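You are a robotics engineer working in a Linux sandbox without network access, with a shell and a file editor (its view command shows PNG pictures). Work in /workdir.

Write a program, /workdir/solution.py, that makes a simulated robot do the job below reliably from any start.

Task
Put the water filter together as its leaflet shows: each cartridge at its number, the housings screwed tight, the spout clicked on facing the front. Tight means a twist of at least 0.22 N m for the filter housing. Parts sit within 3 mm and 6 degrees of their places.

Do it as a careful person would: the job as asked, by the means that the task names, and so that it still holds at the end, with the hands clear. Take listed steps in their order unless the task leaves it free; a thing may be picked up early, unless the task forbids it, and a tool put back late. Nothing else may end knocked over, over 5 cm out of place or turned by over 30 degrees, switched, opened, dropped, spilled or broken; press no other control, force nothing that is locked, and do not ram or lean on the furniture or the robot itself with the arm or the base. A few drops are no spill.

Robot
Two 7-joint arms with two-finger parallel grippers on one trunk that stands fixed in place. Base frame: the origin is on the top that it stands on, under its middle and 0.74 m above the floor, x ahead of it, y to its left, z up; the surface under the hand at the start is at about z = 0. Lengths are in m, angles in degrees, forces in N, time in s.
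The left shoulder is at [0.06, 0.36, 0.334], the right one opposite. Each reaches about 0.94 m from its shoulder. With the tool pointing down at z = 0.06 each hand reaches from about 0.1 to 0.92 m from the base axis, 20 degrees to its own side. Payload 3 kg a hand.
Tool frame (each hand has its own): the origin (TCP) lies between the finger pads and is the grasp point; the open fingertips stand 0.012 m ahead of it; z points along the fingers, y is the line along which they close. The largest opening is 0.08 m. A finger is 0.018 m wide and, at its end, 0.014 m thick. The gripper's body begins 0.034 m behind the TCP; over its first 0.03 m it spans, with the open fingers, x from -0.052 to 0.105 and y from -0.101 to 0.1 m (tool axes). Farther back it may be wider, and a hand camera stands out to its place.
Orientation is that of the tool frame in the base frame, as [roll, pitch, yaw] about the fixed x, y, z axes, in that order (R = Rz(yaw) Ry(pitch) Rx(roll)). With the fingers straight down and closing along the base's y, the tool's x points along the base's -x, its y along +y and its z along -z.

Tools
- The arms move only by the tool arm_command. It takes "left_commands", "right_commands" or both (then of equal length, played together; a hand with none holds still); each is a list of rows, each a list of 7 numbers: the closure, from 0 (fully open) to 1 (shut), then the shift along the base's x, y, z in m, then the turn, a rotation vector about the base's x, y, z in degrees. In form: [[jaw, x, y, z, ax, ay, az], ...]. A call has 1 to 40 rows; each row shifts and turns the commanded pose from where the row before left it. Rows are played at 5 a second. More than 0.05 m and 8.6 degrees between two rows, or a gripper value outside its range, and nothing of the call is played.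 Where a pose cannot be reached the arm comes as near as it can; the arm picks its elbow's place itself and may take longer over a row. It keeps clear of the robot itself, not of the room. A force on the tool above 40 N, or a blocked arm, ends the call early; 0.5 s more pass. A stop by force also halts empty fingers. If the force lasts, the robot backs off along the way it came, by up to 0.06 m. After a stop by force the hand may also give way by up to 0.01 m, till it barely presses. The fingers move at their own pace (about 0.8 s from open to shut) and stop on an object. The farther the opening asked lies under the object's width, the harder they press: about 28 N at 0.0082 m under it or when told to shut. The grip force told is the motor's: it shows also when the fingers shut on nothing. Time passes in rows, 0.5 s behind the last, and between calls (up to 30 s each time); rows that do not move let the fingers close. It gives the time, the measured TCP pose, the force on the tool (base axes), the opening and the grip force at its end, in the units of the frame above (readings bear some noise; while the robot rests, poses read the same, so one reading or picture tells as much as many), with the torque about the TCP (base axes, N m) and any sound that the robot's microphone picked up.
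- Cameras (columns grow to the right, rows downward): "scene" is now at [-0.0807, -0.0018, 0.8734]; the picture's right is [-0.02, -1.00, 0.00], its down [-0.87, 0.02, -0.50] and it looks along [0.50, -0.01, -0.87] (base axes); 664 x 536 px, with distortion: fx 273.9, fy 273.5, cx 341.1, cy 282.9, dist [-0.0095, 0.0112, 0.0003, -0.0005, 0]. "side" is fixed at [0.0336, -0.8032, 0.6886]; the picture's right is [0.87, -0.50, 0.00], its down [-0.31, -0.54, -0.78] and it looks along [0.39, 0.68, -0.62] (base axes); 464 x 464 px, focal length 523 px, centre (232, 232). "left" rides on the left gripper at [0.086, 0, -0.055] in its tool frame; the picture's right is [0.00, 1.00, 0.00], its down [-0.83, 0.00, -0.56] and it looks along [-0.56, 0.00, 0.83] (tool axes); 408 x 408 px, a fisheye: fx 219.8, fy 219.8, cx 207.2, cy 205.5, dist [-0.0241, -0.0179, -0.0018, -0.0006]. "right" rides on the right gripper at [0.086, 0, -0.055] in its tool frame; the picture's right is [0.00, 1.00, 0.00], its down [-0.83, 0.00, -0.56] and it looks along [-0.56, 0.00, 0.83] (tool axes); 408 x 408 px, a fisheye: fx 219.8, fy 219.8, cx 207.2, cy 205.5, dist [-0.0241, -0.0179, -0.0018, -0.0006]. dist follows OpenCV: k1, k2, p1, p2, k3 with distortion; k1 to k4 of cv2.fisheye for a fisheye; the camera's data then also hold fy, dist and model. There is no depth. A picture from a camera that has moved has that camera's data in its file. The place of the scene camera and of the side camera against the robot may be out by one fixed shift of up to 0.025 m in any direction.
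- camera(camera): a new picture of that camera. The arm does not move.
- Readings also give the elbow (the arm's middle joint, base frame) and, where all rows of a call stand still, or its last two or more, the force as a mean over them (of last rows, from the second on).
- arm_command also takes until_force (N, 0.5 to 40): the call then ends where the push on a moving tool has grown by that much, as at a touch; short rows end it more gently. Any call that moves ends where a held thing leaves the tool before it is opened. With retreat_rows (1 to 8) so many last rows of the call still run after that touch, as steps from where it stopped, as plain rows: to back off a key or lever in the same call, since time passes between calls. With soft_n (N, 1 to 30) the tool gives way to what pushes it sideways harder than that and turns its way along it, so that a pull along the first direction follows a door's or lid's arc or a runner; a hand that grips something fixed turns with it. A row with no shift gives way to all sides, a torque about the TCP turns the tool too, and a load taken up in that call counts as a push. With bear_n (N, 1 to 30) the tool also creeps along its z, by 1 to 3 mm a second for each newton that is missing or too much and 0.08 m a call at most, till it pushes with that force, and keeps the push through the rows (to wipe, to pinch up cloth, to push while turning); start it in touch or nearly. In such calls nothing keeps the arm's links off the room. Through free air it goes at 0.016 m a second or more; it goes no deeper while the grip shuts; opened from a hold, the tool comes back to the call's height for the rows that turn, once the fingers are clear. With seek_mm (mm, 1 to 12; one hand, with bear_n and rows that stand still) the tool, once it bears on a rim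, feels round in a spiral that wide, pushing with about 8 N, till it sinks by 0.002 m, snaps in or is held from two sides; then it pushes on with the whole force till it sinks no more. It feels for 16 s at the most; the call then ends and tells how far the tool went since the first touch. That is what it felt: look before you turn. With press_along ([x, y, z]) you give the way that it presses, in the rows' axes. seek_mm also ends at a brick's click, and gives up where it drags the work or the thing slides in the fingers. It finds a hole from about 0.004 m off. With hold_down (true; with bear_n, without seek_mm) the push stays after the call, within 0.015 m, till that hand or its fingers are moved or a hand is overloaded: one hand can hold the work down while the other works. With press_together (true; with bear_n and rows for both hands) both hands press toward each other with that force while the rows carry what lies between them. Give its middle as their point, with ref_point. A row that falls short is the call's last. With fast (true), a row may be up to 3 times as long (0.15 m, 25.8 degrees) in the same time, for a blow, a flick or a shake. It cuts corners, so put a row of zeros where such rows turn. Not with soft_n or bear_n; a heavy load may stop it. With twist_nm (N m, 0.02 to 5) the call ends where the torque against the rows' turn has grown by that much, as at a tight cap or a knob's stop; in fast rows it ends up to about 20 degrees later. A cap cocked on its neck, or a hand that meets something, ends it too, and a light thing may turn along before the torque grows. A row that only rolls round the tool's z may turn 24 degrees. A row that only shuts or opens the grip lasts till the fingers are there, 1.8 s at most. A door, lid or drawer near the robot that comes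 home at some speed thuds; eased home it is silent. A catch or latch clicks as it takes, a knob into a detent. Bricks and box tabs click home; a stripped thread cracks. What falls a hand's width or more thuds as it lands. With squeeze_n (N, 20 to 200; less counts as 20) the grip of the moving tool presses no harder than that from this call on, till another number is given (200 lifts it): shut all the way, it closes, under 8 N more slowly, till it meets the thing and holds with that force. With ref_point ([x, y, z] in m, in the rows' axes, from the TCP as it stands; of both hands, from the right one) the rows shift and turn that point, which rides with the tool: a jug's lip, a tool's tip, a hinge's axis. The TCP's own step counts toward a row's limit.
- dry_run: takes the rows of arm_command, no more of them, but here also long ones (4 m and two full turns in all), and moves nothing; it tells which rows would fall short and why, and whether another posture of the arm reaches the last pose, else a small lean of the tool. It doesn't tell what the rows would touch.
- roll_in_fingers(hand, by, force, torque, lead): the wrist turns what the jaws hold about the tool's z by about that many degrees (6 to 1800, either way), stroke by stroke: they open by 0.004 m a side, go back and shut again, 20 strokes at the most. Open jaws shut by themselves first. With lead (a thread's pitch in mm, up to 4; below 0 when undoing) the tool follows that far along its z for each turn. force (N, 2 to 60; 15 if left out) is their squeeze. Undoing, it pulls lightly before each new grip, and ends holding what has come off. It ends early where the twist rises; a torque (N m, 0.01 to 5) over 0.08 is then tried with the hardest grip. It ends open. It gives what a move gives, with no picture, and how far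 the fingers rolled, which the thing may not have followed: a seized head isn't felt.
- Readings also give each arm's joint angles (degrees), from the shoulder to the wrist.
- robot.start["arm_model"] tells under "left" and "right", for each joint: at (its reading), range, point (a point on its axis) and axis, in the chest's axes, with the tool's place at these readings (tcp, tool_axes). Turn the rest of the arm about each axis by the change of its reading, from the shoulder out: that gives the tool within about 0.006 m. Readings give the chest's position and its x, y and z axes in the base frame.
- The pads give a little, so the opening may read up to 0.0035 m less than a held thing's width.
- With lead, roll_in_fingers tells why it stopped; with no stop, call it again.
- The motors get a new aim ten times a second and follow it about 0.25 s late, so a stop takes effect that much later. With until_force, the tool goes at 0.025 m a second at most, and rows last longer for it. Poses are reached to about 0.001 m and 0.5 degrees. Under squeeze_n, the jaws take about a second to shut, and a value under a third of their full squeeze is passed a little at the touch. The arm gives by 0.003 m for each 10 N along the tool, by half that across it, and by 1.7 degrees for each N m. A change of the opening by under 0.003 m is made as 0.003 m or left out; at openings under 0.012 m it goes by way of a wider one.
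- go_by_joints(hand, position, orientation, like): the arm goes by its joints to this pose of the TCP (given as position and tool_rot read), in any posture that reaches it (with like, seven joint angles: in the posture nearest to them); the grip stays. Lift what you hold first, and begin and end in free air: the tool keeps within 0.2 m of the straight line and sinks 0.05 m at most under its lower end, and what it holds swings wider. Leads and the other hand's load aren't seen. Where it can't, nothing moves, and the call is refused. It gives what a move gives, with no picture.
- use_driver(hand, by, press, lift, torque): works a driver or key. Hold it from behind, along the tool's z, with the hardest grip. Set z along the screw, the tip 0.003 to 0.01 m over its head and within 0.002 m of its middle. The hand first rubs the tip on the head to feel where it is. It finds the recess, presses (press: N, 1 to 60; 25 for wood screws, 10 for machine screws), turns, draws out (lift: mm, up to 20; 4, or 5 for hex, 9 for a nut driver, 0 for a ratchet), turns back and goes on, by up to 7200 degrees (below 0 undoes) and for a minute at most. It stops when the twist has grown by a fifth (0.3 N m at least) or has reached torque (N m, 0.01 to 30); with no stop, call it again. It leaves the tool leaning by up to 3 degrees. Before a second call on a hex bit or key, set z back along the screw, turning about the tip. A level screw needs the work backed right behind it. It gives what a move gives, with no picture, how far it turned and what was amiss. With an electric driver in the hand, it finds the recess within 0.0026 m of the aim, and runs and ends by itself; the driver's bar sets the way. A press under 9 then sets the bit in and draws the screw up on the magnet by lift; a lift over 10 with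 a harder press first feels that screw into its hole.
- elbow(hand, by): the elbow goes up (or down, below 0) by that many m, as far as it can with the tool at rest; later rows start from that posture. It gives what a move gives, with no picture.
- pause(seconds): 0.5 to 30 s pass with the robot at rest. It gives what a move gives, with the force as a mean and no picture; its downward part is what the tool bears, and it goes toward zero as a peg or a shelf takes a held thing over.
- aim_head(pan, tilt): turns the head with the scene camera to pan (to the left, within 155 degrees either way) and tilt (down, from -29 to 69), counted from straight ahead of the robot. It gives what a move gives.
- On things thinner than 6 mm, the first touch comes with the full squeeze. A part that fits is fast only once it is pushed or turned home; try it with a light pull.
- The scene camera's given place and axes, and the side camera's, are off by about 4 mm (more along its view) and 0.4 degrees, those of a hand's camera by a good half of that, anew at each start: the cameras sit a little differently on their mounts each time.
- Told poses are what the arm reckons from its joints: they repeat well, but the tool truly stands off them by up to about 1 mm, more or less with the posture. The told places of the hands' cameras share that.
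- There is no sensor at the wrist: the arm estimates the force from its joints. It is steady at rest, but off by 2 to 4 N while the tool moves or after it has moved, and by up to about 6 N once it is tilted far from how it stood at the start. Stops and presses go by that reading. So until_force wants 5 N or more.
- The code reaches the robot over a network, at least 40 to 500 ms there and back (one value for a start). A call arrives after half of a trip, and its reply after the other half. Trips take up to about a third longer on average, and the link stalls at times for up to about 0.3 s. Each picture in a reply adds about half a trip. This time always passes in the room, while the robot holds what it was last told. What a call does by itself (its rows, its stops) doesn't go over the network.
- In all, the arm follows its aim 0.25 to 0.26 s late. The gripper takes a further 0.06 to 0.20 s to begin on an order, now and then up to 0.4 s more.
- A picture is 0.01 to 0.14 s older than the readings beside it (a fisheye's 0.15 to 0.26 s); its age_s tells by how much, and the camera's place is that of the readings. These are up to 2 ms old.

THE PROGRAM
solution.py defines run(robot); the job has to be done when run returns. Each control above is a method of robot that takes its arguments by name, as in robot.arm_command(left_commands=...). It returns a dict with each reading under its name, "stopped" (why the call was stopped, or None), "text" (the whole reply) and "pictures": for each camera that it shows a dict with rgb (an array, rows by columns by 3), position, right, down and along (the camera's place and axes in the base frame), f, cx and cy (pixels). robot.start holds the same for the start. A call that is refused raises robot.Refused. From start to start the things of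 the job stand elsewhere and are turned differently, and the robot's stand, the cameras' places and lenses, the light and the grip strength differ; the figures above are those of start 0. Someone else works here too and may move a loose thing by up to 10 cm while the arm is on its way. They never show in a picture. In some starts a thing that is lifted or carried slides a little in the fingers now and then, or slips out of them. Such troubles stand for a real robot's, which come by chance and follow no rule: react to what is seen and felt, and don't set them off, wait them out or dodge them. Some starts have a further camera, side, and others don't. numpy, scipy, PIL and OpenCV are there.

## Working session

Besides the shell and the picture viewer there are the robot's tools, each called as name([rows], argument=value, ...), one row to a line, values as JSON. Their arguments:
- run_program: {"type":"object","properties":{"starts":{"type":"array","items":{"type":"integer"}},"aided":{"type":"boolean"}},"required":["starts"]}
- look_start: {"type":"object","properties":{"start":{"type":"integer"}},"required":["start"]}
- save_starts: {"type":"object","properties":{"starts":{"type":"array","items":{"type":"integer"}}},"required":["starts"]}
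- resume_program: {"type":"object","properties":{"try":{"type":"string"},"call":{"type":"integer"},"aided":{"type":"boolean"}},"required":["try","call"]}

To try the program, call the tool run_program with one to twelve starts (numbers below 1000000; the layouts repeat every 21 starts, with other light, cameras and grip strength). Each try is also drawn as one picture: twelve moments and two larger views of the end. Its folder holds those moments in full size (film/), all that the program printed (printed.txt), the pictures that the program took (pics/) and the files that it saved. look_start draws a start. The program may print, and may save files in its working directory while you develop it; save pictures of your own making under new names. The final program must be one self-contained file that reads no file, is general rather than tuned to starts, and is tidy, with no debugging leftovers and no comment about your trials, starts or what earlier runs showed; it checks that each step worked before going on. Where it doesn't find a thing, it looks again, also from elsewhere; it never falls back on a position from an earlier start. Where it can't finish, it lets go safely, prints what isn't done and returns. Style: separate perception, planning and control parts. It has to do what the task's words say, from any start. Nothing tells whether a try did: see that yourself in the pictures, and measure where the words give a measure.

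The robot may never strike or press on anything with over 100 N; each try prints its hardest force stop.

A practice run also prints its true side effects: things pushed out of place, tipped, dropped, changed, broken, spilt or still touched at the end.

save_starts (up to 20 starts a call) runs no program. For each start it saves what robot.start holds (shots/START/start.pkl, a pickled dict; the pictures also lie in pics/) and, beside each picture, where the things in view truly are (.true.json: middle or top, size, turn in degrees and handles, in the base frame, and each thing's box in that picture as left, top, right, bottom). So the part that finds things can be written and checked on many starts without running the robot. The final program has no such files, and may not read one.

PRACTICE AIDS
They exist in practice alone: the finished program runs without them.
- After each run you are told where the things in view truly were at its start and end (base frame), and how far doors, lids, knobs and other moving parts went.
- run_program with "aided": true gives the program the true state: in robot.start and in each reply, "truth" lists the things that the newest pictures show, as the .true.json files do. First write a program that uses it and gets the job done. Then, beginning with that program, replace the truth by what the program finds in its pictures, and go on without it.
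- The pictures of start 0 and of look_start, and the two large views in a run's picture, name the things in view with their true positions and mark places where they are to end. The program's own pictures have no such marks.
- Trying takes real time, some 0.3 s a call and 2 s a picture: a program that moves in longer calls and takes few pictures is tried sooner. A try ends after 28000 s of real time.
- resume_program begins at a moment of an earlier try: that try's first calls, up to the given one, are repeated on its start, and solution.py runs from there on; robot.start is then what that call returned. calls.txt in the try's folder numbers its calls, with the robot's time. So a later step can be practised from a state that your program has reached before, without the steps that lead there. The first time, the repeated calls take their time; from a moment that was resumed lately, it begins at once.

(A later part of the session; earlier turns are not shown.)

```bash
cd /workdir; cat src/e_planning.py
```

```text
# ======================================================================================
# Planning
# ======================================================================================

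CLUTTER_TOP = 0.115
CORNER_FROM_BASE, NEAREST_CORNER = (0.46, -0.85), (0.72, -0.72)
LIFT = 0.15
CARRYING_HEIGHT = 0.17
SHOVE_LENGTH = 0.06
PAD_TIP, PAD_HALF_WIDTH, FINGER_THICKNESS = 0.012, 0.009, 0.014
STEEPEST, LEAST_GAP = -0.33, 0.002
CAUTIONS = (1.0, 0.7, 0.45)
UPRIGHT, LYING, INVERTED = 0, 90, 180
SPINS = [turn(Z, yaw) for yaw in range(0, 360, 15)]
JOINT_WEIGHTS = np.array([1.0, 1.0, 1.0, 1.0, 0.8, 0.6, 0.35])
READY = np.array([10.0, -20.0, 0.0, 125.0, 0.0, 75.0, -45.0])


def grip_width(kind):
    return {RING: 2 * RING_WALL, SPOUT: 0.022}.get(kind, 2 * kind.radius)


def grip_opening(kind):
    return grip_width(kind) + 2 * {RING: 0.0045, SPOUT: 0.008}.get(kind, 0.009)


class Grip:
    """A way to hold a part: the tool's pose in the part's frame, and a cost."""

    def __init__(self, kind, tool, cost=0.0):
        self.kind, self.tool, self.cost = kind, tool, cost
        self.hand_balls = np.vstack([HAND_BALLS, finger_balls(grip_opening(kind))])
        self.load_balls = load_balls(Thing(kind, inverse(tool)))

    @property
    def spares_tube(self):
        """Whether the hand gets into this grip on the spout, and shuts, without touching the tube."""
        way = self.hand_balls[:, :3] - np.linspace(0, 0.06, 9)[:, None, None] * Z
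        shut = finger_balls(grip_width(SPOUT))
        return ((nearest_surface(SPOUT.solids, carry(self.tool, way)) - self.hand_balls[:, 3]).min() > 0.002
                and (nearest_surface(SPOUT.solids[2:], carry(self.tool, shut[:, :3])) - shut[:, 3]).min() > 0.0025)


def grip_across(kind, height, yaw, tilt, depth=0.003, cost=0.0):
    """The pads meet the part's axis at that height, `depth` ahead of the TCP."""
    return Grip(kind, shift(0, 0, height) @ pointing_down(yaw, tilt) @ shift(0, 0, -depth), cost)


def pad_drop(tilt, depth):
    """How far the lowest corner of a tilted pad lies under the point of contact."""
    return (PAD_TIP - depth) * np.cos(np.radians(tilt)) + PAD_HALF_WIDTH * abs(np.sin(np.radians(tilt)))


@functools.cache
def upright_grips(kind):
    """Grips on a standing part; those of a round part may be spun about its axis."""
    tilts = (0, 15, -15, 28, -28, 38, -38, 48, -48)
    if kind is RING:
        depth = PAD_TIP - RING_WALL + 0.0005
        return [Grip(RING, shift(0, side * RING_RADIUS, 0.0005 + pad_drop(tilt, depth)) @ pointing_down(0, tilt)
                     @ shift(np.sign(tilt) * 0.005, 0, -depth), 12 * abs(tilt))
                for tilt in (0, 12, -12, 24, -24, 36, -36) for side in (1, -1)]
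    if kind is CAP:
        return [grip_across(CAP, 0.0025 + pad_drop(tilt, 0.0065), 0, tilt, 0.0065, 4 * abs(tilt)) for tilt in tilts]
    if kind is SPOUT:
        slants = (0.047, 0), (0.047, 25), (0.047, -25), (0.04, 25), (0.04, 40), (0.047, -40), (0.03, 45), (0.03, -45)
        out_of_sight = {yaw: 500 * (abs(yaw) > 90) for yaw in range(-180, 180, 15)}
        grips = [grip_across(SPOUT, height, yaw, tilt, 0.005, 2 * abs(tilt) + 2 * abs(yaw % 180 - 90) + cost)
                 for height, tilt in slants for yaw, cost in out_of_sight.items()]
        return [grip for grip in grips if grip.spares_tube]
    return [grip_across(kind, kind.height - 0.016, 0, tilt, cost=4 * abs(tilt)) for tilt in tilts]


def lying_grips(part):
    """Grips across a part that lies on its side, clear of what it lies on. The slanted ones serve to stand it up."""
    kind, upward = part.kind, heading(part.pose[2, :2])
    depth = {SPOUT: 0.0075, CAP: 0.0065}.get(kind, 0.003)

    def height(tilt):
        if kind is CAP:
            return 0.0025 + pad_drop(tilt, depth)
        if kind is SPOUT:
            return 0.03 if tilt < 60 else 0.034
        return kind.height - 0.018 if tilt < 70 else 0.55 * kind.height

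    costs = {tilt: 3 * abs(tilt - 45) for tilt in (45, 35, 28, 55, 66)} | {90: 0, 75: 60, 108: 60, 125: 120}
    grips = [grip_across(kind, height(tilt), upward + yaw + roll, side * tilt, depth, cost + 8 * abs(roll))
             for tilt, cost in costs.items() for yaw, side in ((0, 1), (180, -1)) for roll in (0, 9, -9, 18, -18)]
    tips = np.array(rectangle(0, 0, PAD_TIP, 2 * PAD_HALF_WIDTH, grip_opening(kind) + 2 * FINGER_THICKNESS))
    return [grip for grip in grips
            if carry(part.pose @ grip.tool, tips)[:, 2].min() > part.floor + 0.0005 and (kind is not SPOUT or grip.spares_tube)]


def grips_on(part):
    if part.lean > 135:
        return [Grip(part.kind, part.kind.inverted @ grip.tool, grip.cost) for grip in upright_grips(part.kind)]
    return upright_grips(part.kind) if part.lean < 45 else lying_grips(part)


def table_gap(tool):
    """How far the gripper's body stays above the table, less a reserve."""
    return (carry(tool, HAND_BALLS[:, :3])[:, 2] - HAND_BALLS[:, 3]).min() - 0.003


def is_usable(tool, play=0.0):
    """Whether the hand can work in that pose, also if it comes out tilted by so much more."""
    return all(each[2, 2] < STEEPEST and table_gap(each) > LEAST_GAP for each in (tool @ turn(Y, tilt) for tilt in {play, -play}))


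def resting_poses(grip, lean, play=0.0):
    """Poses over the origin in which a part can be stood up, laid down or stood on its head from that grip."""
    kind = grip.kind
    as_held = kind.lying @ turn(Z, -heading(grip.tool[:2, 2]))
    stances = {UPRIGHT: [np.eye(4)], LYING: LYING_SPOUTS if kind is SPOUT else [as_held], INVERTED: [kind.inverted]}[lean]
    if kind is SPOUT and lean == LYING and not any(is_usable(stance @ grip.tool) for stance in stances):
        stances = [shift(0, 0, -Thing(kind, as_held).floor) @ as_held]
    return [spin @ stance for stance in stances if is_usable(stance @ grip.tool, play) for spin in SPINS]


def grips_to_rest(part, lean):
    """The grips on a part from which it can be put down with that lean, even if it turns a little in the fingers."""
    return [grip for grip in grips_on(part) if resting_poses(grip, lean, play=3.0)]


class Reach:
    """A tool pose at work with the straight ways in and out, and once planned the arm and its posture to start from."""

    def __init__(self, tool, way_in, way_out, hand_balls, cost=0.0, grip=None, part=None, target=None):
        self.tool, self.way_in, self.way_out, self.hand_balls, self.cost = tool, way_in, way_out, hand_balls, cost
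        self.grip, self.part, self.target = grip, part, target
        self.hand = self.joints = None


def back_way(tool, rise):
    """The way back along the fingers that rises by so much."""
    return tool[:3, 2] * rise / tool[2, 2]


def spun(pose, kind):
    return [pose @ spin for spin in SPINS] if kind.symmetric else [pose]


def pick_reaches(part, grips):
    poses = [part.pose] if 45 < part.lean < 135 else spun(part.pose, part.kind)
    tools = [(grip, pose @ grip.tool) for grip, pose in itertools.product(grips, poses)]
    return [Reach(tool, back_way(tool, LIFT), back_way(tool, LIFT), grip.hand_balls, grip.cost, grip, part)
            for grip, tool in tools if is_usable(tool)]


def place_reaches(grip, targets):
    """Ways to set the held part straight down at one of the target poses."""
    tools = [(target, target @ grip.tool) for target in targets]
    return [Reach(tool, (CARRYING_HEIGHT - target[2, 3]) * Z, back_way(tool, max(0.07, LIFT + PAD_TIP - tool[2, 3])),
                  grip.hand_balls, grip=grip, target=target) for target, tool in tools if is_usable(tool)]


def bare_reaches(tools, opening, rise):
    """Ways for the empty hand straight down to one of the tool poses."""
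    return [Reach(tool, rise * Z, rise * Z, np.vstack([HAND_BALLS, finger_balls(opening)]), cost) for tool, cost in tools]


def shoving_reaches(part):
    """Ways for the shut fingertips to come down beside a part, or behind it on the deck, and to shove it along."""
    balls, reaches, backs = np.vstack([HAND_BALLS, finger_balls(0.0)]), [], np.arange(0.12, 0, -0.002)
    levels = max(part.floor + 0.004, part.middle[2] - 0.012), DECK + 0.004
    choices = itertools.product((0, 90, 180, 270), (0, 0.33, -0.33), levels, (0, 90, 180, 270), (0, 12, -12, 25, -25))
    for side, off_middle, level, yaw, tilt in choices:
        course = heading(part.pose[:2, 2]) + side
        ahead, across = turn(Z, course)[:3, :2].T
        aim = part.middle + across * off_middle * (part.kind.height if side % 180 else part.kind.radius)
        tool = shift(*aim[:2], level + pad_drop(tilt, 0)) @ pointing_down(course + yaw, tilt)
        gaps = part.distance(carry(tool, balls[:, :3]) - backs[:, None, None] * ahead) - balls[:, 3]
        first = np.argmax(gaps.min(1) < 0.004)
        if first and gaps[first, :len(HAND_BALLS)].min() > 0.008:
            reaches += [Reach(shift(-backs[first - 1] * ahead) @ tool, LIFT * Z, SHOVE_LENGTH * turn(Z, course + slant)[:3, 0],
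                              balls, 4 * abs(tilt) + 2 * abs(slant) + 200 * abs(off_middle), part=part) for slant in (0, 30, -30)]
    return reaches


def lookout(hand, side, turn_count=0):
    """A tool pose high above the table from which the hand's camera sees much of it; each turn has other ones."""
    x, yaw, tilt = ((0.46, 0, 22), (0.36, 25, 5), (0.52, -20, 30), (0.4, 0, 10))[turn_count % 4]
    sign = 1 if hand == "left" else -1
    return shift(x, sign * side, 0.36) @ pointing_down(sign * yaw, tilt)


def base_lookouts(base, arm):
    """Tool poses close above the base from which the camera sees it from three sides."""
    ahead = heading(base.middle - arm.shoulder)
    return [base.pose @ shift(*at, 0.18) @ pointing_down(ahead + yaw) for at, yaw in zip(NECKS, (45, -25, -95))]


def close_lookouts(point):
    """For each of three sides, tool poses from which the camera has a close, slanted view of the table under a point."""
    return [[shift(*point[:2], 0.22) @ pointing_down(side + yaw) @ shift(0.04, 0, 0) for yaw in (-30, 0, 30)]
            for side in (-120, 0, 120)]


def effort(start, end):
    return length((end - start) * JOINT_WEIGHTS)


class Workspace:
    """What one arm has to keep clear of while the other stands still, and the ways through it."""

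    def __init__(self, hand, arms, postures, things, caution=1.0):
        other = HANDS[hand == "left"]
        self.hand, self.arm, self.now, self.things, self.caution = hand, arms[hand], postures[hand], things, caution
        self.pedestals = [self.arm.pedestal, arms[other].pedestal]
        middles, self.other_radii = arms[other].placed_balls(postures[other], COARSE_HAND)
        self.other_middles = middles[0]
        self.corner = things[0].pose[:2, 3] + CORNER_FROM_BASE if things else NEAREST_CORNER
        self.random = np.random.default_rng(0)

    def room_gap(self, middles, radii):
        """The least distance from the things for each set of balls."""
        gaps = np.full(middles.shape[:2], 0.06)
        low = middles[..., 2] - radii < 0.33
        if low.any() and self.things:
            distances = np.min([thing.distance(middles[low]) for thing in self.things], axis=0)
            gaps[low] = distances - np.broadcast_to(radii, low.shape)[low]
        return gaps.min(1)

    def robot_slack(self, middles, radii):
        """By how much each posture keeps the distances that the robot wants from itself."""
        def between(first, second, second_radii):
            squares = length(first)[..., None] ** 2 + length(second)[..., None, :] ** 2 \
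                - 2 * first @ np.swapaxes(second, -1, -2)
            return (np.sqrt(np.maximum(squares, 0)) - second_radii).min(-1)

        links = len(self.arm.balls)
        outer, hand = slice(21, None), slice(links, None)
        walls = np.minimum(self.corner[0] - middles[:, 10:, 0], middles[:, 10:, 1] - self.corner[1])
        slack = [nearest_surface(self.pedestals, middles[:, 10:]) - radii[10:] - 0.043 * self.caution,
                 nearest_surface(POST, middles[:, 10:]) - radii[10:] - 0.015,
                 between(middles[:, 10:], self.other_middles, self.other_radii) - radii[10:] - 0.05 - 0.035 * self.caution,
                 between(middles[:, outer], middles[:, :10], radii[:10]) - radii[outer] - 0.005,
                 between(middles[:, hand], middles[:, :21], radii[:21]) - radii[hand] - 0.025 * self.caution,
                 middles[:, 5:25, 2] - radii[5:25] - 0.06,
                 walls - radii[10:] - 0.02 * self.caution]
        return np.concatenate(slack, axis=1).min(1)

    def travel_slack(self, joints, tool_balls):
        middles, radii = self.arm.placed_balls(joints, np.vstack([COARSE_HAND, tool_balls]))
        height = (middles[:, 5:, 2] - radii[5:]).min(1) - CLUTTER_TOP
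        return np.c_[self.robot_slack(middles, radii), self.room_gap(middles, radii) - 0.02, height]

    def straight(self, start, goal, tool_balls, least):
        joints = np.linspace(start, goal, int(np.abs(goal - start).max() / 2) + 2)
        return all((self.travel_slack(part, tool_balls) >= least).all() for part in (joints[::5], joints))

    def route(self, goal, tool_balls):
        """Postures to pass through, by straight moves of the joints, from the present one to the goal."""
        least = np.minimum(0, self.travel_slack([self.now, goal], tool_balls).min(0) - 0.003)

        def leg(start, end):
            if self.straight(start, end, tool_balls, least):
                return [end]
            spread = np.linspace(4, 35, 150)[:, None] / JOINT_WEIGHTS * self.random.normal(size=(150, 7))
            vias = start + self.random.uniform(0.15, 0.85, (150, 1)) * (end - start) + spread
            vias = np.clip(vias, self.arm.low + 8, self.arm.high - 8)
            vias = vias[(self.travel_slack(vias, tool_balls) > (0.005, 0.005, 0.04)).all(1)]
            for via in sorted(vias, key=lambda via: effort(start, via) + effort(via, end))[:25]:
                if self.straight(start, via, tool_balls, least) and self.straight(via, end, tool_balls, least):
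                    return [via, end]
            return None

        direct = leg(self.now, goal)
        if direct:
            return direct
        for middle in (READY, (READY + goal) / 2, (READY + self.now) / 2):
            first, second = leg(self.now, middle), leg(middle, goal)
            if first and second:
                return first + second
        return None

    def hand_gaps(self, reaches):
        """The least distance from everything, on the way out of each reach, of the open hand and of what it picks up."""
        def gaps_along(shares, balls_of):
            middles = np.concatenate([carry(reach.tool, balls_of(reach)[:, :3]) + np.outer(shares, reach.way_out)[:, None]
                                      for reach in reaches])
            return self.room_gap(middles, balls_of(reaches[0])[:, 3]).reshape(len(reaches), -1).min(1)

        part = reaches[0].part
        first = 0.02 if part and part.kind is RING and reaches[0].grip else 0
        gaps = gaps_along((first, 0.08, 0.16, 0.3, 0.5, 0.75, 1), lambda reach: reach.hand_balls)
< truncated lines 287-288 >
...aps_along(np.linspace(0.1, 0.8, 6), lambda reach: reach.grip.load_balls) + 0.005)
        return np.minimum(gaps, [table_gap(reach.tool) for reach in reaches])

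    def follow(self, joints, tools, ways, balls):
        """Postures at the ends of straight ways from the tool poses, and the least slack on each."""
        slack, links = np.full(len(joints), np.inf), len(self.arm.balls)
        for share in (0, 0.2, 0.45, 0.7, 1):
            goals = tools.copy()
            goals[:, :3, 3] += share * ways
            joints, reached = self.arm.solve(goals, joints, rounds=8, margin=-9)
            middles, radii = self.arm.placed_balls(joints, balls)
            limits = np.minimum(joints - self.arm.low, self.arm.high - joints).min(1)
            slack = np.min([slack, self.robot_slack(middles, radii), (limits - 3) * 0.003, np.where(reached, 1, -1),
                            self.room_gap(middles[:, :links], radii[:links]) - 0.015], axis=0)
        return joints, slack

    def workable(self, reaches, guesses=5, wanted=8):
        """The cheapest of the reaches that the arm can make, each with its posture, best first."""
        gaps = self.hand_gaps(reaches) if reaches else np.zeros(0)
        clear = np.flatnonzero(gaps >= LEAST_GAP)
        if not len(clear):
            return []
        index = np.repeat(clear, guesses + 2)
        starts = self.random.uniform(self.arm.low, self.arm.high, (len(clear), guesses + 2, 7))
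        starts[:, :, 1:4] = (0, 0, 130) + 0.6 * (starts[:, :, 1:4] - (0, 0, 90))
        starts[:, 0], starts[:, 1, :6] = self.now, READY[:6]
        tools, ways_in, ways_out, costs = (np.array([getattr(reaches[i], name) for i in index])
                                           for name in ("tool", "way_in", "way_out", "cost"))
        halfway = tools.copy()
        halfway[:, :3, 3] += ways_in / 2
        joints, reached = self.arm.solve(halfway, starts.reshape(-1, 7))
        costs = costs + 0.5 * effort(self.now, joints) + effort(READY, joints) + 12000 * np.maximum(0, 0.014 - gaps[index])
        order = [k for k in np.argsort(costs) if reached[k]]
        balls, options = np.vstack([COARSE_HAND, reaches[0].hand_balls[len(HAND_BALLS)::2]]), []
        while order and len(options) < wanted:
            batch, order = order[:5 * wanted + 10], order[5 * wanted + 10:]
            entry, slack_in = self.follow(joints[batch], tools[batch], ways_in[batch], balls)
            _, slack_out = self.follow(joints[batch], tools[batch], ways_out[batch], balls)
            for k, slack, posture in zip(batch, np.minimum(slack_in, slack_out), entry):
                if slack > 0:
                    option = copy.copy(reaches[index[k]])
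                    option.hand, option.joints = self.hand, posture
                    option.cost = costs[k] + 3000 * max(0, 0.02 - slack)
                    options.append(option)
        return sorted(options, key=lambda option: option.cost)

    def free_roll(self, reach):
        """How far the last joint alone can turn the tool clockwise at the end of a reach, less a reserve."""
        arm = self.arm
        joints = arm.solve(reach.tool, reach.joints)[0] + np.outer(np.arange(0, 320, 10), arm.roll_sense * np.eye(7)[6])
        slack = self.robot_slack(*arm.placed_balls(joints, COARSE_HAND))
        in_range = (joints[:, 6] > arm.low[6] + 5) & (joints[:, 6] < arm.high[6] - 5)
        return 10 * np.argmin(np.r_[(slack > 0) & in_range, False]) - 45


def fits(kind, seat):
    return seat is not None and seat.kind is kind


def by_preference(plans):
    """Plans paired with degrees of caution: a longer way round is better than the closest squeeze."""
    return [*itertools.product(plans, CAUTIONS[:-1]), *itertools.product(plans, CAUTIONS[-1:])]


def cheapest(reaches):
    return min(filter(None, reaches), key=lambda reach: reach.cost, default=None)


class Planner:
    """Chooses the part, the arm, the grip and the posture for each move. The arm that is not in use is parked."""

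    def __init__(self, scene, hands):
        self.scene, self.hands, self.failed, self.barred, self.seatings = scene, hands, [], [], {}
        self.arms = {name: hand.arm for name, hand in hands.items()}
        self.parking = {name: arm.solve(lookout(name, 0.42), READY)[0][0] for name, arm in self.arms.items()}

    def workspace(self, hand, caution, ignored=()):
        things = [thing for thing in self.scene.things() if thing not in ignored]
        return Workspace(hand, self.arms, {**self.parking, hand: self.hands[hand].joints}, things, caution)

    def route(self, hand, goal):
        postures = {name: each.joints for name, each in self.hands.items()}
        load = self.hands[hand].load
        balls = np.vstack([finger_balls(self.hands[hand].gap)] + ([load_balls(load)] if load else []))
        for caution in CAUTIONS:
            route = Workspace(hand, self.arms, postures, self.scene.things(), caution).route(goal, balls)
            if route:
                return route
        raise Barred(f"there is no clear way for the {hand} arm")

    def best(self, hand, reaches, caution, ignored=()):
        """The cheapest of the reaches that can be made. Those like one that has failed cost more or are left out."""
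        def like(reach, others):
            return [other for other in others if other.hand == hand and length(reach.tool[:3, 3] - other.tool[:3, 3]) < 0.03]

        reaches = [copy.copy(reach) for reach in reaches if not like(reach, self.barred)]
        for reach in reaches:
            for failed in like(reach, self.failed):
                reach.cost += 300 * ramp(length(step_between(reach.tool, failed.tool)[3:]), 60, 10)
        return cheapest(self.workspace(hand, caution, ignored).workable(reaches))

    def best_of_both(self, reaches):
        found = (cheapest(self.best(hand, reaches, caution) for hand in HANDS) for caution in CAUTIONS)
        return next(filter(None, found), None)

    def out_of_the_way(self, part):
        """A part and the rest under it do not count as obstacles to picking it up."""
        return [part] + [thing for thing in self.scene.fixtures if thing.kind is REST and part.rests_on(thing)]

    def is_clear(self, reach):
        ignored = self.out_of_the_way(reach.part) if reach.part else ()
        return self.workspace(reach.hand, 1.0, ignored).hand_gaps([reach])[0] > 0

    def seat_targets(self, seat):
        return spun(shift(0, 0, seat.entry + 0.004 if seat.kind is RING else 0) @ self.scene.place_of(seat), seat.kind)

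    def seating(self, hand, grip, seat, caution):
        key = hand, grip.tool.tobytes(), caution
        if key not in self.seatings:
            self.seatings[key] = self.best(hand, place_reaches(grip, self.seat_targets(seat)), caution)
        return self.seatings[key]

    def picking(self, hand, part, grips, caution, ignored=()):
        return self.best(hand, pick_reaches(part, grips), caution, self.out_of_the_way(part) + list(ignored))

    def direct_pick(self, part, seat, caution, ignored=()):
        """The best way to pick a part up in a grip in which it can be seated."""
        picks = []
        for hand in HANDS:
            grips = [copy.copy(grip) for grip in grips_on(part) if self.seating(hand, grip, seat, caution)]
            for grip in grips:
                grip.cost += self.seating(hand, grip, seat, caution).cost
            picks.append(self.picking(hand, part, grips, caution, ignored))
        return cheapest(picks)

    def room_at(self, spots, part):
        """How far spots are from all but a part, and from where the arms cannot work."""
        return np.min([nearest_surface(self.scene.things(but=part) + POST, spots),
                       nearest_surface([arm.pedestal for arm in self.arms.values()], spots) - 0.08], axis=0)

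    def spot_costs(self, spots, part):
        return 0.15 * length(spots - self.scene.base.middle) - np.minimum(self.room_at(spots, part), 0.12)

    def free_spots(self, part):
        """Roomy places for a part on the table near the base, best first."""
        spots, chosen = grid(np.arange(0.16, 0.6, 0.02), np.arange(-0.5, 0.51, 0.02), 0.01), []
        spots = spots[self.room_at(spots, part) > 0.07]
        for spot in spots[np.argsort(self.spot_costs(spots, part))] * (1, 1, 0):
            if len(chosen) < 6 and all(length(spot - other) > 0.08 for other in chosen):
                chosen.append(spot)
        return chosen

    def leads_on(self, part, seat, caution, ignored):
        """Whether a part that rests there could be seated, or at least turned nearer to upright."""
        slanted = grips_to_rest(part, LYING if part.lean > 135 else UPRIGHT) if part.lean > 45 else []
        return (any(self.picking(hand, part, slanted, caution, ignored) for hand in HANDS)
                or bool(self.direct_pick(part, seat, caution, ignored)))

    def staging(self, hand, grip, seat, caution, lean, part=None):
        """A way to put a part down on a free spot; the one for the seat has to be of use there."""
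        for spot in self.free_spots(part):
            reaches = place_reaches(grip, [shift(spot) @ pose for pose in resting_poses(grip, lean)])
            for _ in range(1 if lean != LYING and grip.kind.symmetric else 4):
                reach = self.best(hand, reaches, caution, [part])
                if not reach:
                    break
                if not fits(grip.kind, seat) or self.leads_on(Thing(grip.kind, reach.target), seat, caution, [part]):
                    return reach
                reaches = [other for other in reaches if length(step_between(other.target, reach.target)[3:]) > 40]
        return None

    def staged_pick(self, part, seat, caution, lean=UPRIGHT):
        """The best way to pick a part up in a grip in which it can be put down elsewhere."""
        grips = {hand: grips_to_rest(part, lean) for hand in HANDS}
        for _ in range(8):
            pick = cheapest(self.picking(hand, part, grips[hand], caution) for hand in HANDS)
            if not pick or self.staging(pick.hand, pick.grip, seat, caution, lean, part):
                return pick
            grips[pick.hand].remove(pick.grip)
        return None

    def relaid_pick(self, part, seat, caution):
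        """The same for a part that cannot be stood up from where it is, and is laid down another way first."""
        return self.staged_pick(part, seat, caution, LYING) if part.lean > 45 else None

    def clearing_pick(self, part, seat, caution):
        """The best way to pick up a neighbour that keeps the hands from a part, alone or with others."""
        def free(*others):
            return (self.leads_on(part, seat, caution, others)
                    or any(self.picking(hand, part, grips_to_rest(part, LYING), caution, others) for hand in HANDS) and part.lean > 45)

        neighbours = sorted((other for other in self.scene.loose if other is not part),
                            key=lambda other: length(other.middle - part.middle))[:3]
        if free() or not free(*neighbours):
            return None
        picks = (plan(other, seat, caution) for other in [*filter(free, neighbours), *neighbours]
                 for plan in (self.staged_pick, self.relaid_pick))
        return next(filter(None, picks), None)

    def shove_cost(self, part, way):
        """The less, the more room the hands would have once a part is shoved that way; None if something is in its path."""
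        others, skin = self.scene.things(but=part) + POST, carry(part.pose, part.kind.skin)
        path = skin + np.outer((0.1, 0.2, 0.4, 0.7, 1), way)[:, None]
        if nearest_surface(others, path).min() < min(nearest_surface(others, skin).min(), 0.003) - 0.003:
            return None
        moved = Thing(part.kind, shift(way) @ part.pose)
        picks = pick_reaches(moved, grips_on(moved))
        gap = self.workspace(HANDS[0], 1.0, [part]).hand_gaps(picks).max() if picks else 0.0
        return 8000 * (self.spot_costs(moved.middle[None], part)[0] + 0.12) + 40000 * max(0.008 - gap, 0)

    def shoving(self, part):
        """The best way to shove a part a little way towards more room."""
        costs, reaches = {}, []
        for reach in shoving_reaches(part):
            way = tuple(reach.way_out.round(4))
            costs[way] = costs[way] if way in costs else self.shove_cost(part, reach.way_out)
            if costs[way] is not None:
                reach.cost += costs[way]
                reaches.append(reach)
        found = (cheapest(self.best(hand, reaches, caution, [part]) for hand in HANDS) for caution in CAUTIONS[1:])
        return next(filter(None, found), None)

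    def next_pick(self, seat):
        """The best way to get a part for a seat, or at least to get at it; one that lies on the base has to be the one."""
        parts, self.seatings = [part for part in self.scene.loose if part.kind is seat.kind], {}
        parts = [part for part in parts if part.floor > DECK - 0.005] or parts
        for plan, caution in by_preference((self.direct_pick, self.staged_pick, self.relaid_pick, self.clearing_pick)):
            pick = cheapest(plan(part, seat, caution) for part in parts)
            if pick:
                return pick
        reach = cheapest(map(self.shoving, parts))
        if not reach:
            raise Lost(f"no {seat.kind.name} is within reach")
        return reach

    def next_place(self, hand, seat):
        """The way to seat what a hand holds, with True, or else to put it down on the table, with False."""
        load, self.seatings = self.hands[hand].load, {}
        grip = Grip(load.kind, inverse(load.pose))
        for goal, caution in by_preference(["seated"] * fits(load.kind, seat) + [UPRIGHT, LYING, INVERTED]):
            if goal == "seated":
                reach = self.seating(hand, grip, seat, caution)
            else:
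                reach = self.staging(hand, grip, seat, caution, goal)
            if reach:
                return reach, goal == "seated"
        raise Setback(f"there is no place for the {load.kind.name}")

    def screwing(self, point, opening):
        """An upright reach for a point, from which the wrist has the longest clockwise stroke, and that stroke."""
        tools = [(shift(point) @ spin @ pointing_down(0), 0) for spin in SPINS[::2]]
        for caution in CAUTIONS:
            found = []
            for hand in HANDS:
                space = self.workspace(hand, caution)
                for reach in space.workable(bare_reaches(tools, opening, 0.09), wanted=30):
                    stroke = space.free_roll(reach)
                    reach.cost += 300 * sum(failed.hand == hand for failed in self.failed[-2:])
                    found += [(reach.cost + 1e5 / stroke, reach, stroke)] if stroke > 50 else []
            if found:
                return min(found, key=lambda option: option[0])[1:]
        raise Setback("no hand can turn the housing")
```

```bash
cd /workdir; cat src/f_control.py
```

```text
# ======================================================================================
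# Control
# ======================================================================================

FULL_OPENING = 0.08
ROW_TURN, ROW_ROLL, MOST_ROWS = 8.0, 20.0, 40
BRISK, STEADY, CREEP = 0.025, 0.012, 0.002
LONGEST_HOP = 75.0
SQUEEZE, RING_SQUEEZE = 40, 20
JOINT_FRICTION = 0.3


class Link:
    """Passes calls on to the robot and keeps its latest readings."""

    def __init__(self, robot):
        self.robot, self.reading, self.sounds = robot, robot.start, ""

    def call(self, control, **arguments):
        try:
            reply = getattr(self.robot, control)(**arguments)
        except self.robot.Refused as refusal:
            raise Barred(f"{control} was refused: {refusal}") from refusal
        if "left_position" in reply:
            self.reading = reply
            self.sounds += reply.get("heard") or ""
        return reply


class Hand:
    """One arm with its gripper: the readings and the elementary moves. `load` is what it holds, in the tool's frame."""

    def __init__(self, name, link):
        self.name, self.link, self.arm = name, link, Arm(name, link.reading)
        self.closure = float(np.clip(1 - self.gap / FULL_OPENING, 0, 1))
        self.load = None

    def read(self, quantity):
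        return np.array(self.link.reading[f"{self.name}_{quantity}"])

    @property
    def pose(self):
        return frame(self.read("position"), Rotation.from_euler("xyz", self.read("tool_rot"), degrees=True).as_matrix())

    @property
    def joints(self):
        return self.read("joint angles")

    @property
    def gap(self):
        return float(self.read("finger_gap"))

    @property
    def twist(self):
        """The torque that acts on the tool against a clockwise roll."""
        return -self.read("moment") @ self.pose[:3, 2]

    @property
    def carried(self):
        return Thing(self.load.kind, self.pose @ self.load.pose)

    def grips(self, kind):
        return 0.5 * grip_width(kind) < self.gap < grip_width(kind) + 0.004

    def body(self):
        """Balls that cover the arm as it stands."""
        middles, radii = self.arm.placed_balls(self.joints, np.zeros((0, 4)))
        gripper = np.vstack([HAND_BALLS, finger_balls(self.gap)])
        return np.vstack([np.c_[middles[0], radii], np.c_[carry(self.pose, gripper[:, :3]), gripper[:, 3]],
                          STAND_BALLS + (*self.arm.shoulder[:2], 0, 0)])

    def rows(self, steps):
        return {f"{self.name}_commands": [[self.closure, *map(float, step)] for step in steps]}

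    def play(self, steps, **options):
        """Plays the steps and tells why they were stopped, if they were."""
        for first in range(0, len(steps), MOST_ROWS):
            reply = self.link.call("arm_command", **self.rows(steps[first:first + MOST_ROWS]), **options)
            if reply["stopped"]:
                return reply["stopped"]
        return None

    def steps_to(self, goal, pace):
        step = step_between(self.pose, goal)
        count = int(max(length(step[:3]) / pace, length(step[3:]) / ROW_TURN)) + 1
        return [step / count] * count

    def can_reach(self, *goals):
        """Whether the robot itself finds the straight ways through these poses open."""
        steps = [step_between(start, goal) for start, goal in zip((self.pose,) + goals, goals)]
        return "every row is in reach" in self.link.call("dry_run", **self.rows(steps))["text"]

    def glide(self, goal, pace=STEADY, **options):
        """A straight move through free air."""
        for _ in range(2):
            stop = self.play(self.steps_to(goal, pace), **options)
            if stop:
                raise Setback(f"the {self.name} hand was stopped: {stop}")
            if length(self.pose[:3, 3] - goal[:3, 3]) < 0.006:
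                return
        raise Barred(f"the {self.name} hand fell short")

    def settle(self, goal, point=np.zeros(3), tolerance=0.0008, tries=4):
        """Corrects what is left after a move, until a point of the tool's frame is where it should be."""
        for _ in range(tries):
            step = step_between(self.pose, goal)
            there = length(carry(goal, point) - carry(self.pose, point)) < tolerance and length(step[3:]) < 0.6
            if there or self.play(self.steps_to(stepped(self.pose, 0.8 * step), 2 * CREEP), until_force=12):
                return

    def feel_down(self, depth, force, pace=CREEP):
        """Creeps down and tells whether the push rose to that force."""
        return bool(self.play(self.steps_to(shift(0, 0, -depth) @ self.pose, pace), until_force=force))

    def roll(self, degrees, sink=0.0, pace=ROW_ROLL, **options):
        """Turns the tool about its own z and tells why that was stopped, if it was."""
        count = int(abs(degrees) / pace) + 1
        return self.play([np.r_[-sink * Z, degrees * self.pose[:3, 2]] / count] * count, **options)

    def wind_up(self, slack, rise, degrees):
        """Rolls on by small steps, and tells whether the twist against it rose by so much above that of free turning.

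        `slack` is what the twist read with open fingers; the joints' own friction adds a little to it in turning.
        """
        twists, free = [slack], slack + JOINT_FRICTION / 2
        while degrees > 0:
            step = 1 if twists[-1] > free + rise / 3 else 2
            if self.play([np.r_[0, 0, 0, step * self.pose[:3, 2]]] + [np.zeros(6)] * 2):
                return False
            twists.append(self.twist)
            degrees -= step
            if len(twists) > 6:
                free = min(np.median(twists[1:-3]), slack + JOINT_FRICTION)
            if np.mean(twists[-2:]) > free + rise:
                return True
        return False

    def rolled_since(self, pose, joints):
        """How far the tool has turned about its own z since it had that pose and posture."""
        by_wrist = self.arm.roll_sense * (self.joints[6] - joints[6])
        return by_wrist + (step_between(pose, self.pose)[3:] @ pose[:3, 2] - by_wrist + 180) % 360 - 180

    def wait(self, rows=1, **options):
        return self.play([np.zeros(6)] * rows, **options)

    def open_to(self, opening):
        self.closure, self.load = float(np.clip(1 - opening / FULL_OPENING, 0, 1)), None
        return self.wait() if abs(self.gap - opening) > 0.001 else None

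    def clamp(self, squeeze):
        self.closure = 1.0
        self.wait(squeeze_n=squeeze)

    def let_go(self, opening):
        """Opens the fingers around a mounted part, and tells whether they came free without being rocked."""
        caught = self.open_to(opening) or self.gap < opening - 0.0011
        for tilt in (6, 9, 12):
            if self.gap < opening - 0.0011:
                self.rock(tilt)
        return not caught

    def slip_off(self):
        """Lifts the open fingers off a mounted part, and tells whether they came free without being rocked."""
        clear = shift(0, 0, 0.025) @ self.pose
        for tilt in (6, 9, 12):
            if not self.play(self.steps_to(clear, CREEP), until_force=10):
                return tilt == 6
            self.rock(tilt)
        return False

    def rock(self, tilt):
        step = np.r_[0, 0, 0, tilt / 4 * self.pose[:3, 1]]
        self.play([step] * 4 + [-step] * 8 + [step] * 4)

    def hop(self, joints, splits=2):
        """A straight move of the joints, in shorter parts where it is long or the robot refuses it."""
        if effort(self.joints, joints) <= LONGEST_HOP:
            goal = self.arm.tool_poses(joints)[0]
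            try:
                reply = self.link.call("go_by_joints", hand=self.name, position=goal[:3, 3].tolist(), like=joints.tolist(),
                                       orientation=Rotation.from_matrix(goal[:3, :3]).as_euler("xyz", degrees=True).tolist())
            except Barred:
                if not splits:
                    raise
                splits -= 1
            else:
                if reply["stopped"]:
                    raise Setback(f"the {self.name} arm was stopped: {reply['stopped']}")
                return
        self.hop((self.joints + joints) / 2, splits)
        self.hop(joints, splits)

    def withdraw(self):
        """Rises clear of the table: straight up with a load, else back along the fingers."""
        if self.load:
            way = (CARRYING_HEIGHT - self.carried.floor) * Z
        else:
            way = back_way(self.pose, max(LIFT + PAD_TIP - self.pose[2, 3], 0.07 * (self.pose[2, 3] < 0.16)))
        if way[2] > 0.01:
            self.glide(shift(way) @ self.pose, BRISK)

    def tool_for(self, target):
        """The tool pose that brings the load to the target; a round load keeps its spin."""
        if self.load.kind.symmetric:
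            axis, wanted = self.carried.pose[:3, 2], target[:3, 2]
            aligned = turn(unit(np.cross(axis, wanted)), angle_between(axis, wanted)) @ self.carried.pose
            target = frame(target[:3, 3], aligned[:3, :3])
        return target @ inverse(self.load.pose)


class Crew:
    """Both hands at the table: looking, travelling, picking up and putting down."""

    def __init__(self, robot):
        self.link = Link(robot)
        self.hands = {name: Hand(name, self.link) for name in HANDS}
        self.cameras = {name: Camera(robot.start["pictures"][name]) for name in HANDS}
        self.scene = Scene()
        self.planner = Planner(self.scene, self.hands)
        self.calibrated, self.surveys, self.mishap = set(), 0, None
        self.hand, self.reach = self.hands["left"], None

    def held(self):
        return [hand.carried for hand in self.hands.values() if hand.load]

    def look(self, ignored=()):
        picture = self.link.call("camera", camera=self.hand.name)["pictures"][self.hand.name]
        body = np.vstack([hand.body() for hand in self.hands.values()] + [POST_BALLS, *map(load_balls, ignored)])
        return View(picture, self.cameras[self.hand.name], body, self.scene.things() + self.held())

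    def move_arm(self, name, joints):
        hand = self.hands[name]
        if effort(hand.joints, joints) > 3:
            for posture in self.planner.route(name, joints):
                hand.hop(posture)

    def park(self, name):
        if effort(self.hands[name].joints, self.planner.parking[name]) > 15:
            self.move_arm(name, self.planner.parking[name])

    def travel(self, name, joints):
        """Makes that hand the one at work, with the other out of its way, and brings it to a posture."""
        self.park(HANDS[name == "left"])
        self.hand = self.hands[name]
        self.move_arm(name, joints)

    def begin(self, reach):
        """Goes to the start of a reach and makes sure that the arm can go on from there."""
        if not reach:
            raise Setback("there is no way for a hand to get there")
        self.reach = reach
        self.travel(reach.hand, reach.joints)
        if not self.hand.can_reach(reach.tool):
            raise Barred(f"the {reach.hand} arm cannot make its reach")

    def view_from(self, hands, tools):
        """Views from the handiest of some tool poses: one, or none if no arm can get there."""
        reaches = bare_reaches([(tool, 0) for tool in tools], FULL_OPENING, 0.01)
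        reach = cheapest(self.planner.best(name, reaches, CAUTIONS[1]) for name in hands)
        if not reach:
            return []
        self.travel(reach.hand, reach.joints)
        return [self.look(ignored=self.held())]

    def close_views(self, point):
        return [view for tools in close_lookouts(point)
                for view in self.view_from([self.hand.name], tools) or self.view_from(HANDS, tools)]

    def survey(self):
        """Looks over the whole table, from other places each time; closely at a mishap and where a part has strayed."""
        self.surveys += 1
        before, held, mishap, self.mishap = self.scene.loose, [thing.kind for thing in self.held()], self.mishap, None
        views = [] if mishap is None else self.close_views(mishap)
        for side, name in (0.42, "right"), (0.42, "left"), (0.13, "left"), (0.13, "right"):
            views += self.view_from([name], [lookout(name, side, self.surveys - 1)])
            if side < 0.2 and name not in self.calibrated:
                self.scene.find_fixtures(views)
                for tool in base_lookouts(self.scene.base, self.hands[name].arm):
                    views += self.view_from([name], [tool])
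                self.scene.calibrate(self.cameras[name], [view for view in views if view.camera is self.cameras[name]])
                self.calibrated.add(name)
        missing = self.scene.find_parts(views, held)
        doubts = self.scene.strays(before)
        if missing and self.scene.fallen:
            doubts.append(carry(self.scene.base.pose, (*(NECKS + [NIPPLE])[self.surveys % 4], 0)))
        doubts = [point for point in doubts if mishap is None or length((point - mishap)[:2]) > 0.09]
        if doubts:
            self.scene.find_parts(views + self.close_views(doubts[0]), held)

    def follow_part(self, reach):
        """Looks at the part ahead of the hand and corrects the reach for it."""
        view, part, before = self.look(), reach.part, reach.part.pose
        self.scene.track(part, view)
        self.scene.track_neighbours(part.middle, view)
        step = step_between(reach.tool, part.pose @ inverse(before) @ reach.tool)
        if length(step[:3]) > 0.015 or length(step[3:]) > 15:
            self.reach = None
            raise Setback(f"the {part.kind.name} has moved")
        reach.tool = stepped(reach.tool, step)
        if not self.planner.is_clear(reach):
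            raise Setback(f"there is no room around the {part.kind.name}")

    def pick_up(self, reach):
        hand, part = self.hands[reach.hand], reach.part
        hand.open_to(grip_opening(part.kind))
        self.begin(reach)
        self.follow_part(reach)
        hand.glide(shift(back_way(reach.tool, 0.04)) @ reach.tool)
        self.follow_part(reach)
        if part.kind is RING:
            self.straddle_wall(reach.tool)
        else:
            hand.glide(reach.tool, 0.005, until_force=9)
            hand.settle(reach.tool, tolerance=0.001)
        in_hand = inverse(hand.pose) @ part.pose
        hand.clamp(RING_SQUEEZE if part.kind is RING else SQUEEZE)
        if not hand.grips(part.kind):
            hand.open_to(grip_opening(part.kind))
            raise Setback(f"the fingers missed the {part.kind.name}")
        self.scene.loose.remove(part)
        hand.load = Thing(part.kind, shift(0, (inverse(reach.grip.tool) - in_hand)[1] @ (*part.kind.middle, 1), 0) @ in_hand)
        hand.glide(shift(reach.way_out) @ hand.pose, 0.016)
        self.check_load(self.look())

    def straddle_wall(self, tool):
        """Brings the fingertips down on both sides of a ring's wall, to just above what the ring lies on."""
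        hand, above = self.hand, tool @ shift(0, 0, -0.007)
        hand.glide(above, 0.005, until_force=9)
        hand.settle(above, tolerance=0.0007)
        touched = hand.play(hand.steps_to(tool @ shift(0, 0, 0.005), 0.001), until_force=5)
        short = carry(inverse(hand.pose), tool[:3, 3])[2]
        if short > 0.003:
            raise Setback("the fingers did not get down beside the ring")
        hand.settle(tool @ shift(0, 0, min(-short - 0.0008, 0.002) if touched else 0.001))

    def shove(self, reach):
        """Shoves a part that no hand can get round into the open, with the shut fingertips."""
        hand = self.hands[reach.hand]
        hand.open_to(0.0)
        self.begin(reach)
        self.follow_part(reach)
        hand.glide(shift(0, 0, 0.05) @ reach.tool)
        hand.glide(reach.tool, 0.004, until_force=9)
        hand.play(hand.steps_to(shift(reach.way_out) @ hand.pose, 0.003), until_force=15)
        hand.glide(shift(reach.way_in) @ hand.pose)
        self.planner.failed.append(reach)
        self.scene.fallen.add(reach.part.kind)
        self.mishap = reach.part.middle + reach.way_out
        self.survey()

    def drop_ring(self):
        """Lets a ring fall around the neck under it. One that clings to the inner finger is stripped off on the rim."""
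        hand, ring, start = self.hand, self.hand.load, self.hand.pose
        inward = unit((hand.carried.middle - start[:3, 3]) * (1, 1, 0))
        hand.open_to(0.0095)
        clinging = Thing(RING, shift(0, np.sign(ring.middle[1]) * (hand.gap / 2 - RING_WALL), 0) @ ring.pose)
        for tilt in (6, 10):
            if not is_in_hand(clinging, hand.pose, self.look()):
                return
            hand.glide(stepped(start, np.r_[-0.004 * inward, tilt * np.cross(Z, inward)]), 0.003)
            hand.feel_down(0.0045, 5, 0.001)
            hand.glide(start, 0.003)

    def check_load(self, view):
        """Makes sure that the part is still held, and finds how it lies in the fingers by now."""
        hand = self.hand
        if not hand.grips(hand.load.kind):
            raise Lost(f"the {hand.load.kind.name} has left the fingers")
        hand.load = find_in_hand(hand.load, hand.pose, view) or hand.load
        if hand.load.kind in self.scene.fallen and is_reversed(hand.carried, [view], []):
            hand.load = hand.load.reversed()
            raise Setback(f"the {hand.load.kind.name} is held the wrong way round")

    def set_down(self, reach):
        """Puts the held part down on the table."""
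        self.begin(reach)
        hand, view, kind = self.hand, self.look(), self.hand.load.kind
        self.check_load(view)
        self.scene.track_neighbours(reach.target[:3, 3], view, self.held())
        if nearest_surface(self.scene.things(), carry(reach.target, kind.skin)).min() < 0.005:
            raise Setback("the free spot has been taken")
        hand.glide(hand.tool_for(shift(0, 0, 0.01) @ reach.target))
        hand.feel_down(0.014, 6)
        if hand.carried.floor > 0.004:
            raise Setback(f"the {kind.name} did not reach the table")
        self.scene.loose.append(Thing(kind, frame((*hand.carried.pose[:2, 3], reach.target[2, 3]), reach.target[:3, :3])))
        self.planner.failed.append(reach)
        hand.open_to(grip_opening(kind))
        hand.withdraw()

    def recover(self, setback):
        """Gets the hand at work into the clear after a setback, and tells whether it has lost its load."""
        hand = self.hand
        if self.reach:
            (self.planner.barred if isinstance(setback, Barred) else self.planner.failed).append(self.reach)
            self.mishap = hand.pose[:3, 3]
        self.reach, loaded = None, bool(hand.load)
        for _ in range(2):
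            if hand.load and not hand.grips(hand.load.kind):
                self.scene.fallen.add(hand.load.kind)
                hand.load = None
            with contextlib.suppress(Setback):
                hand.withdraw()
        return loaded and not hand.load
```

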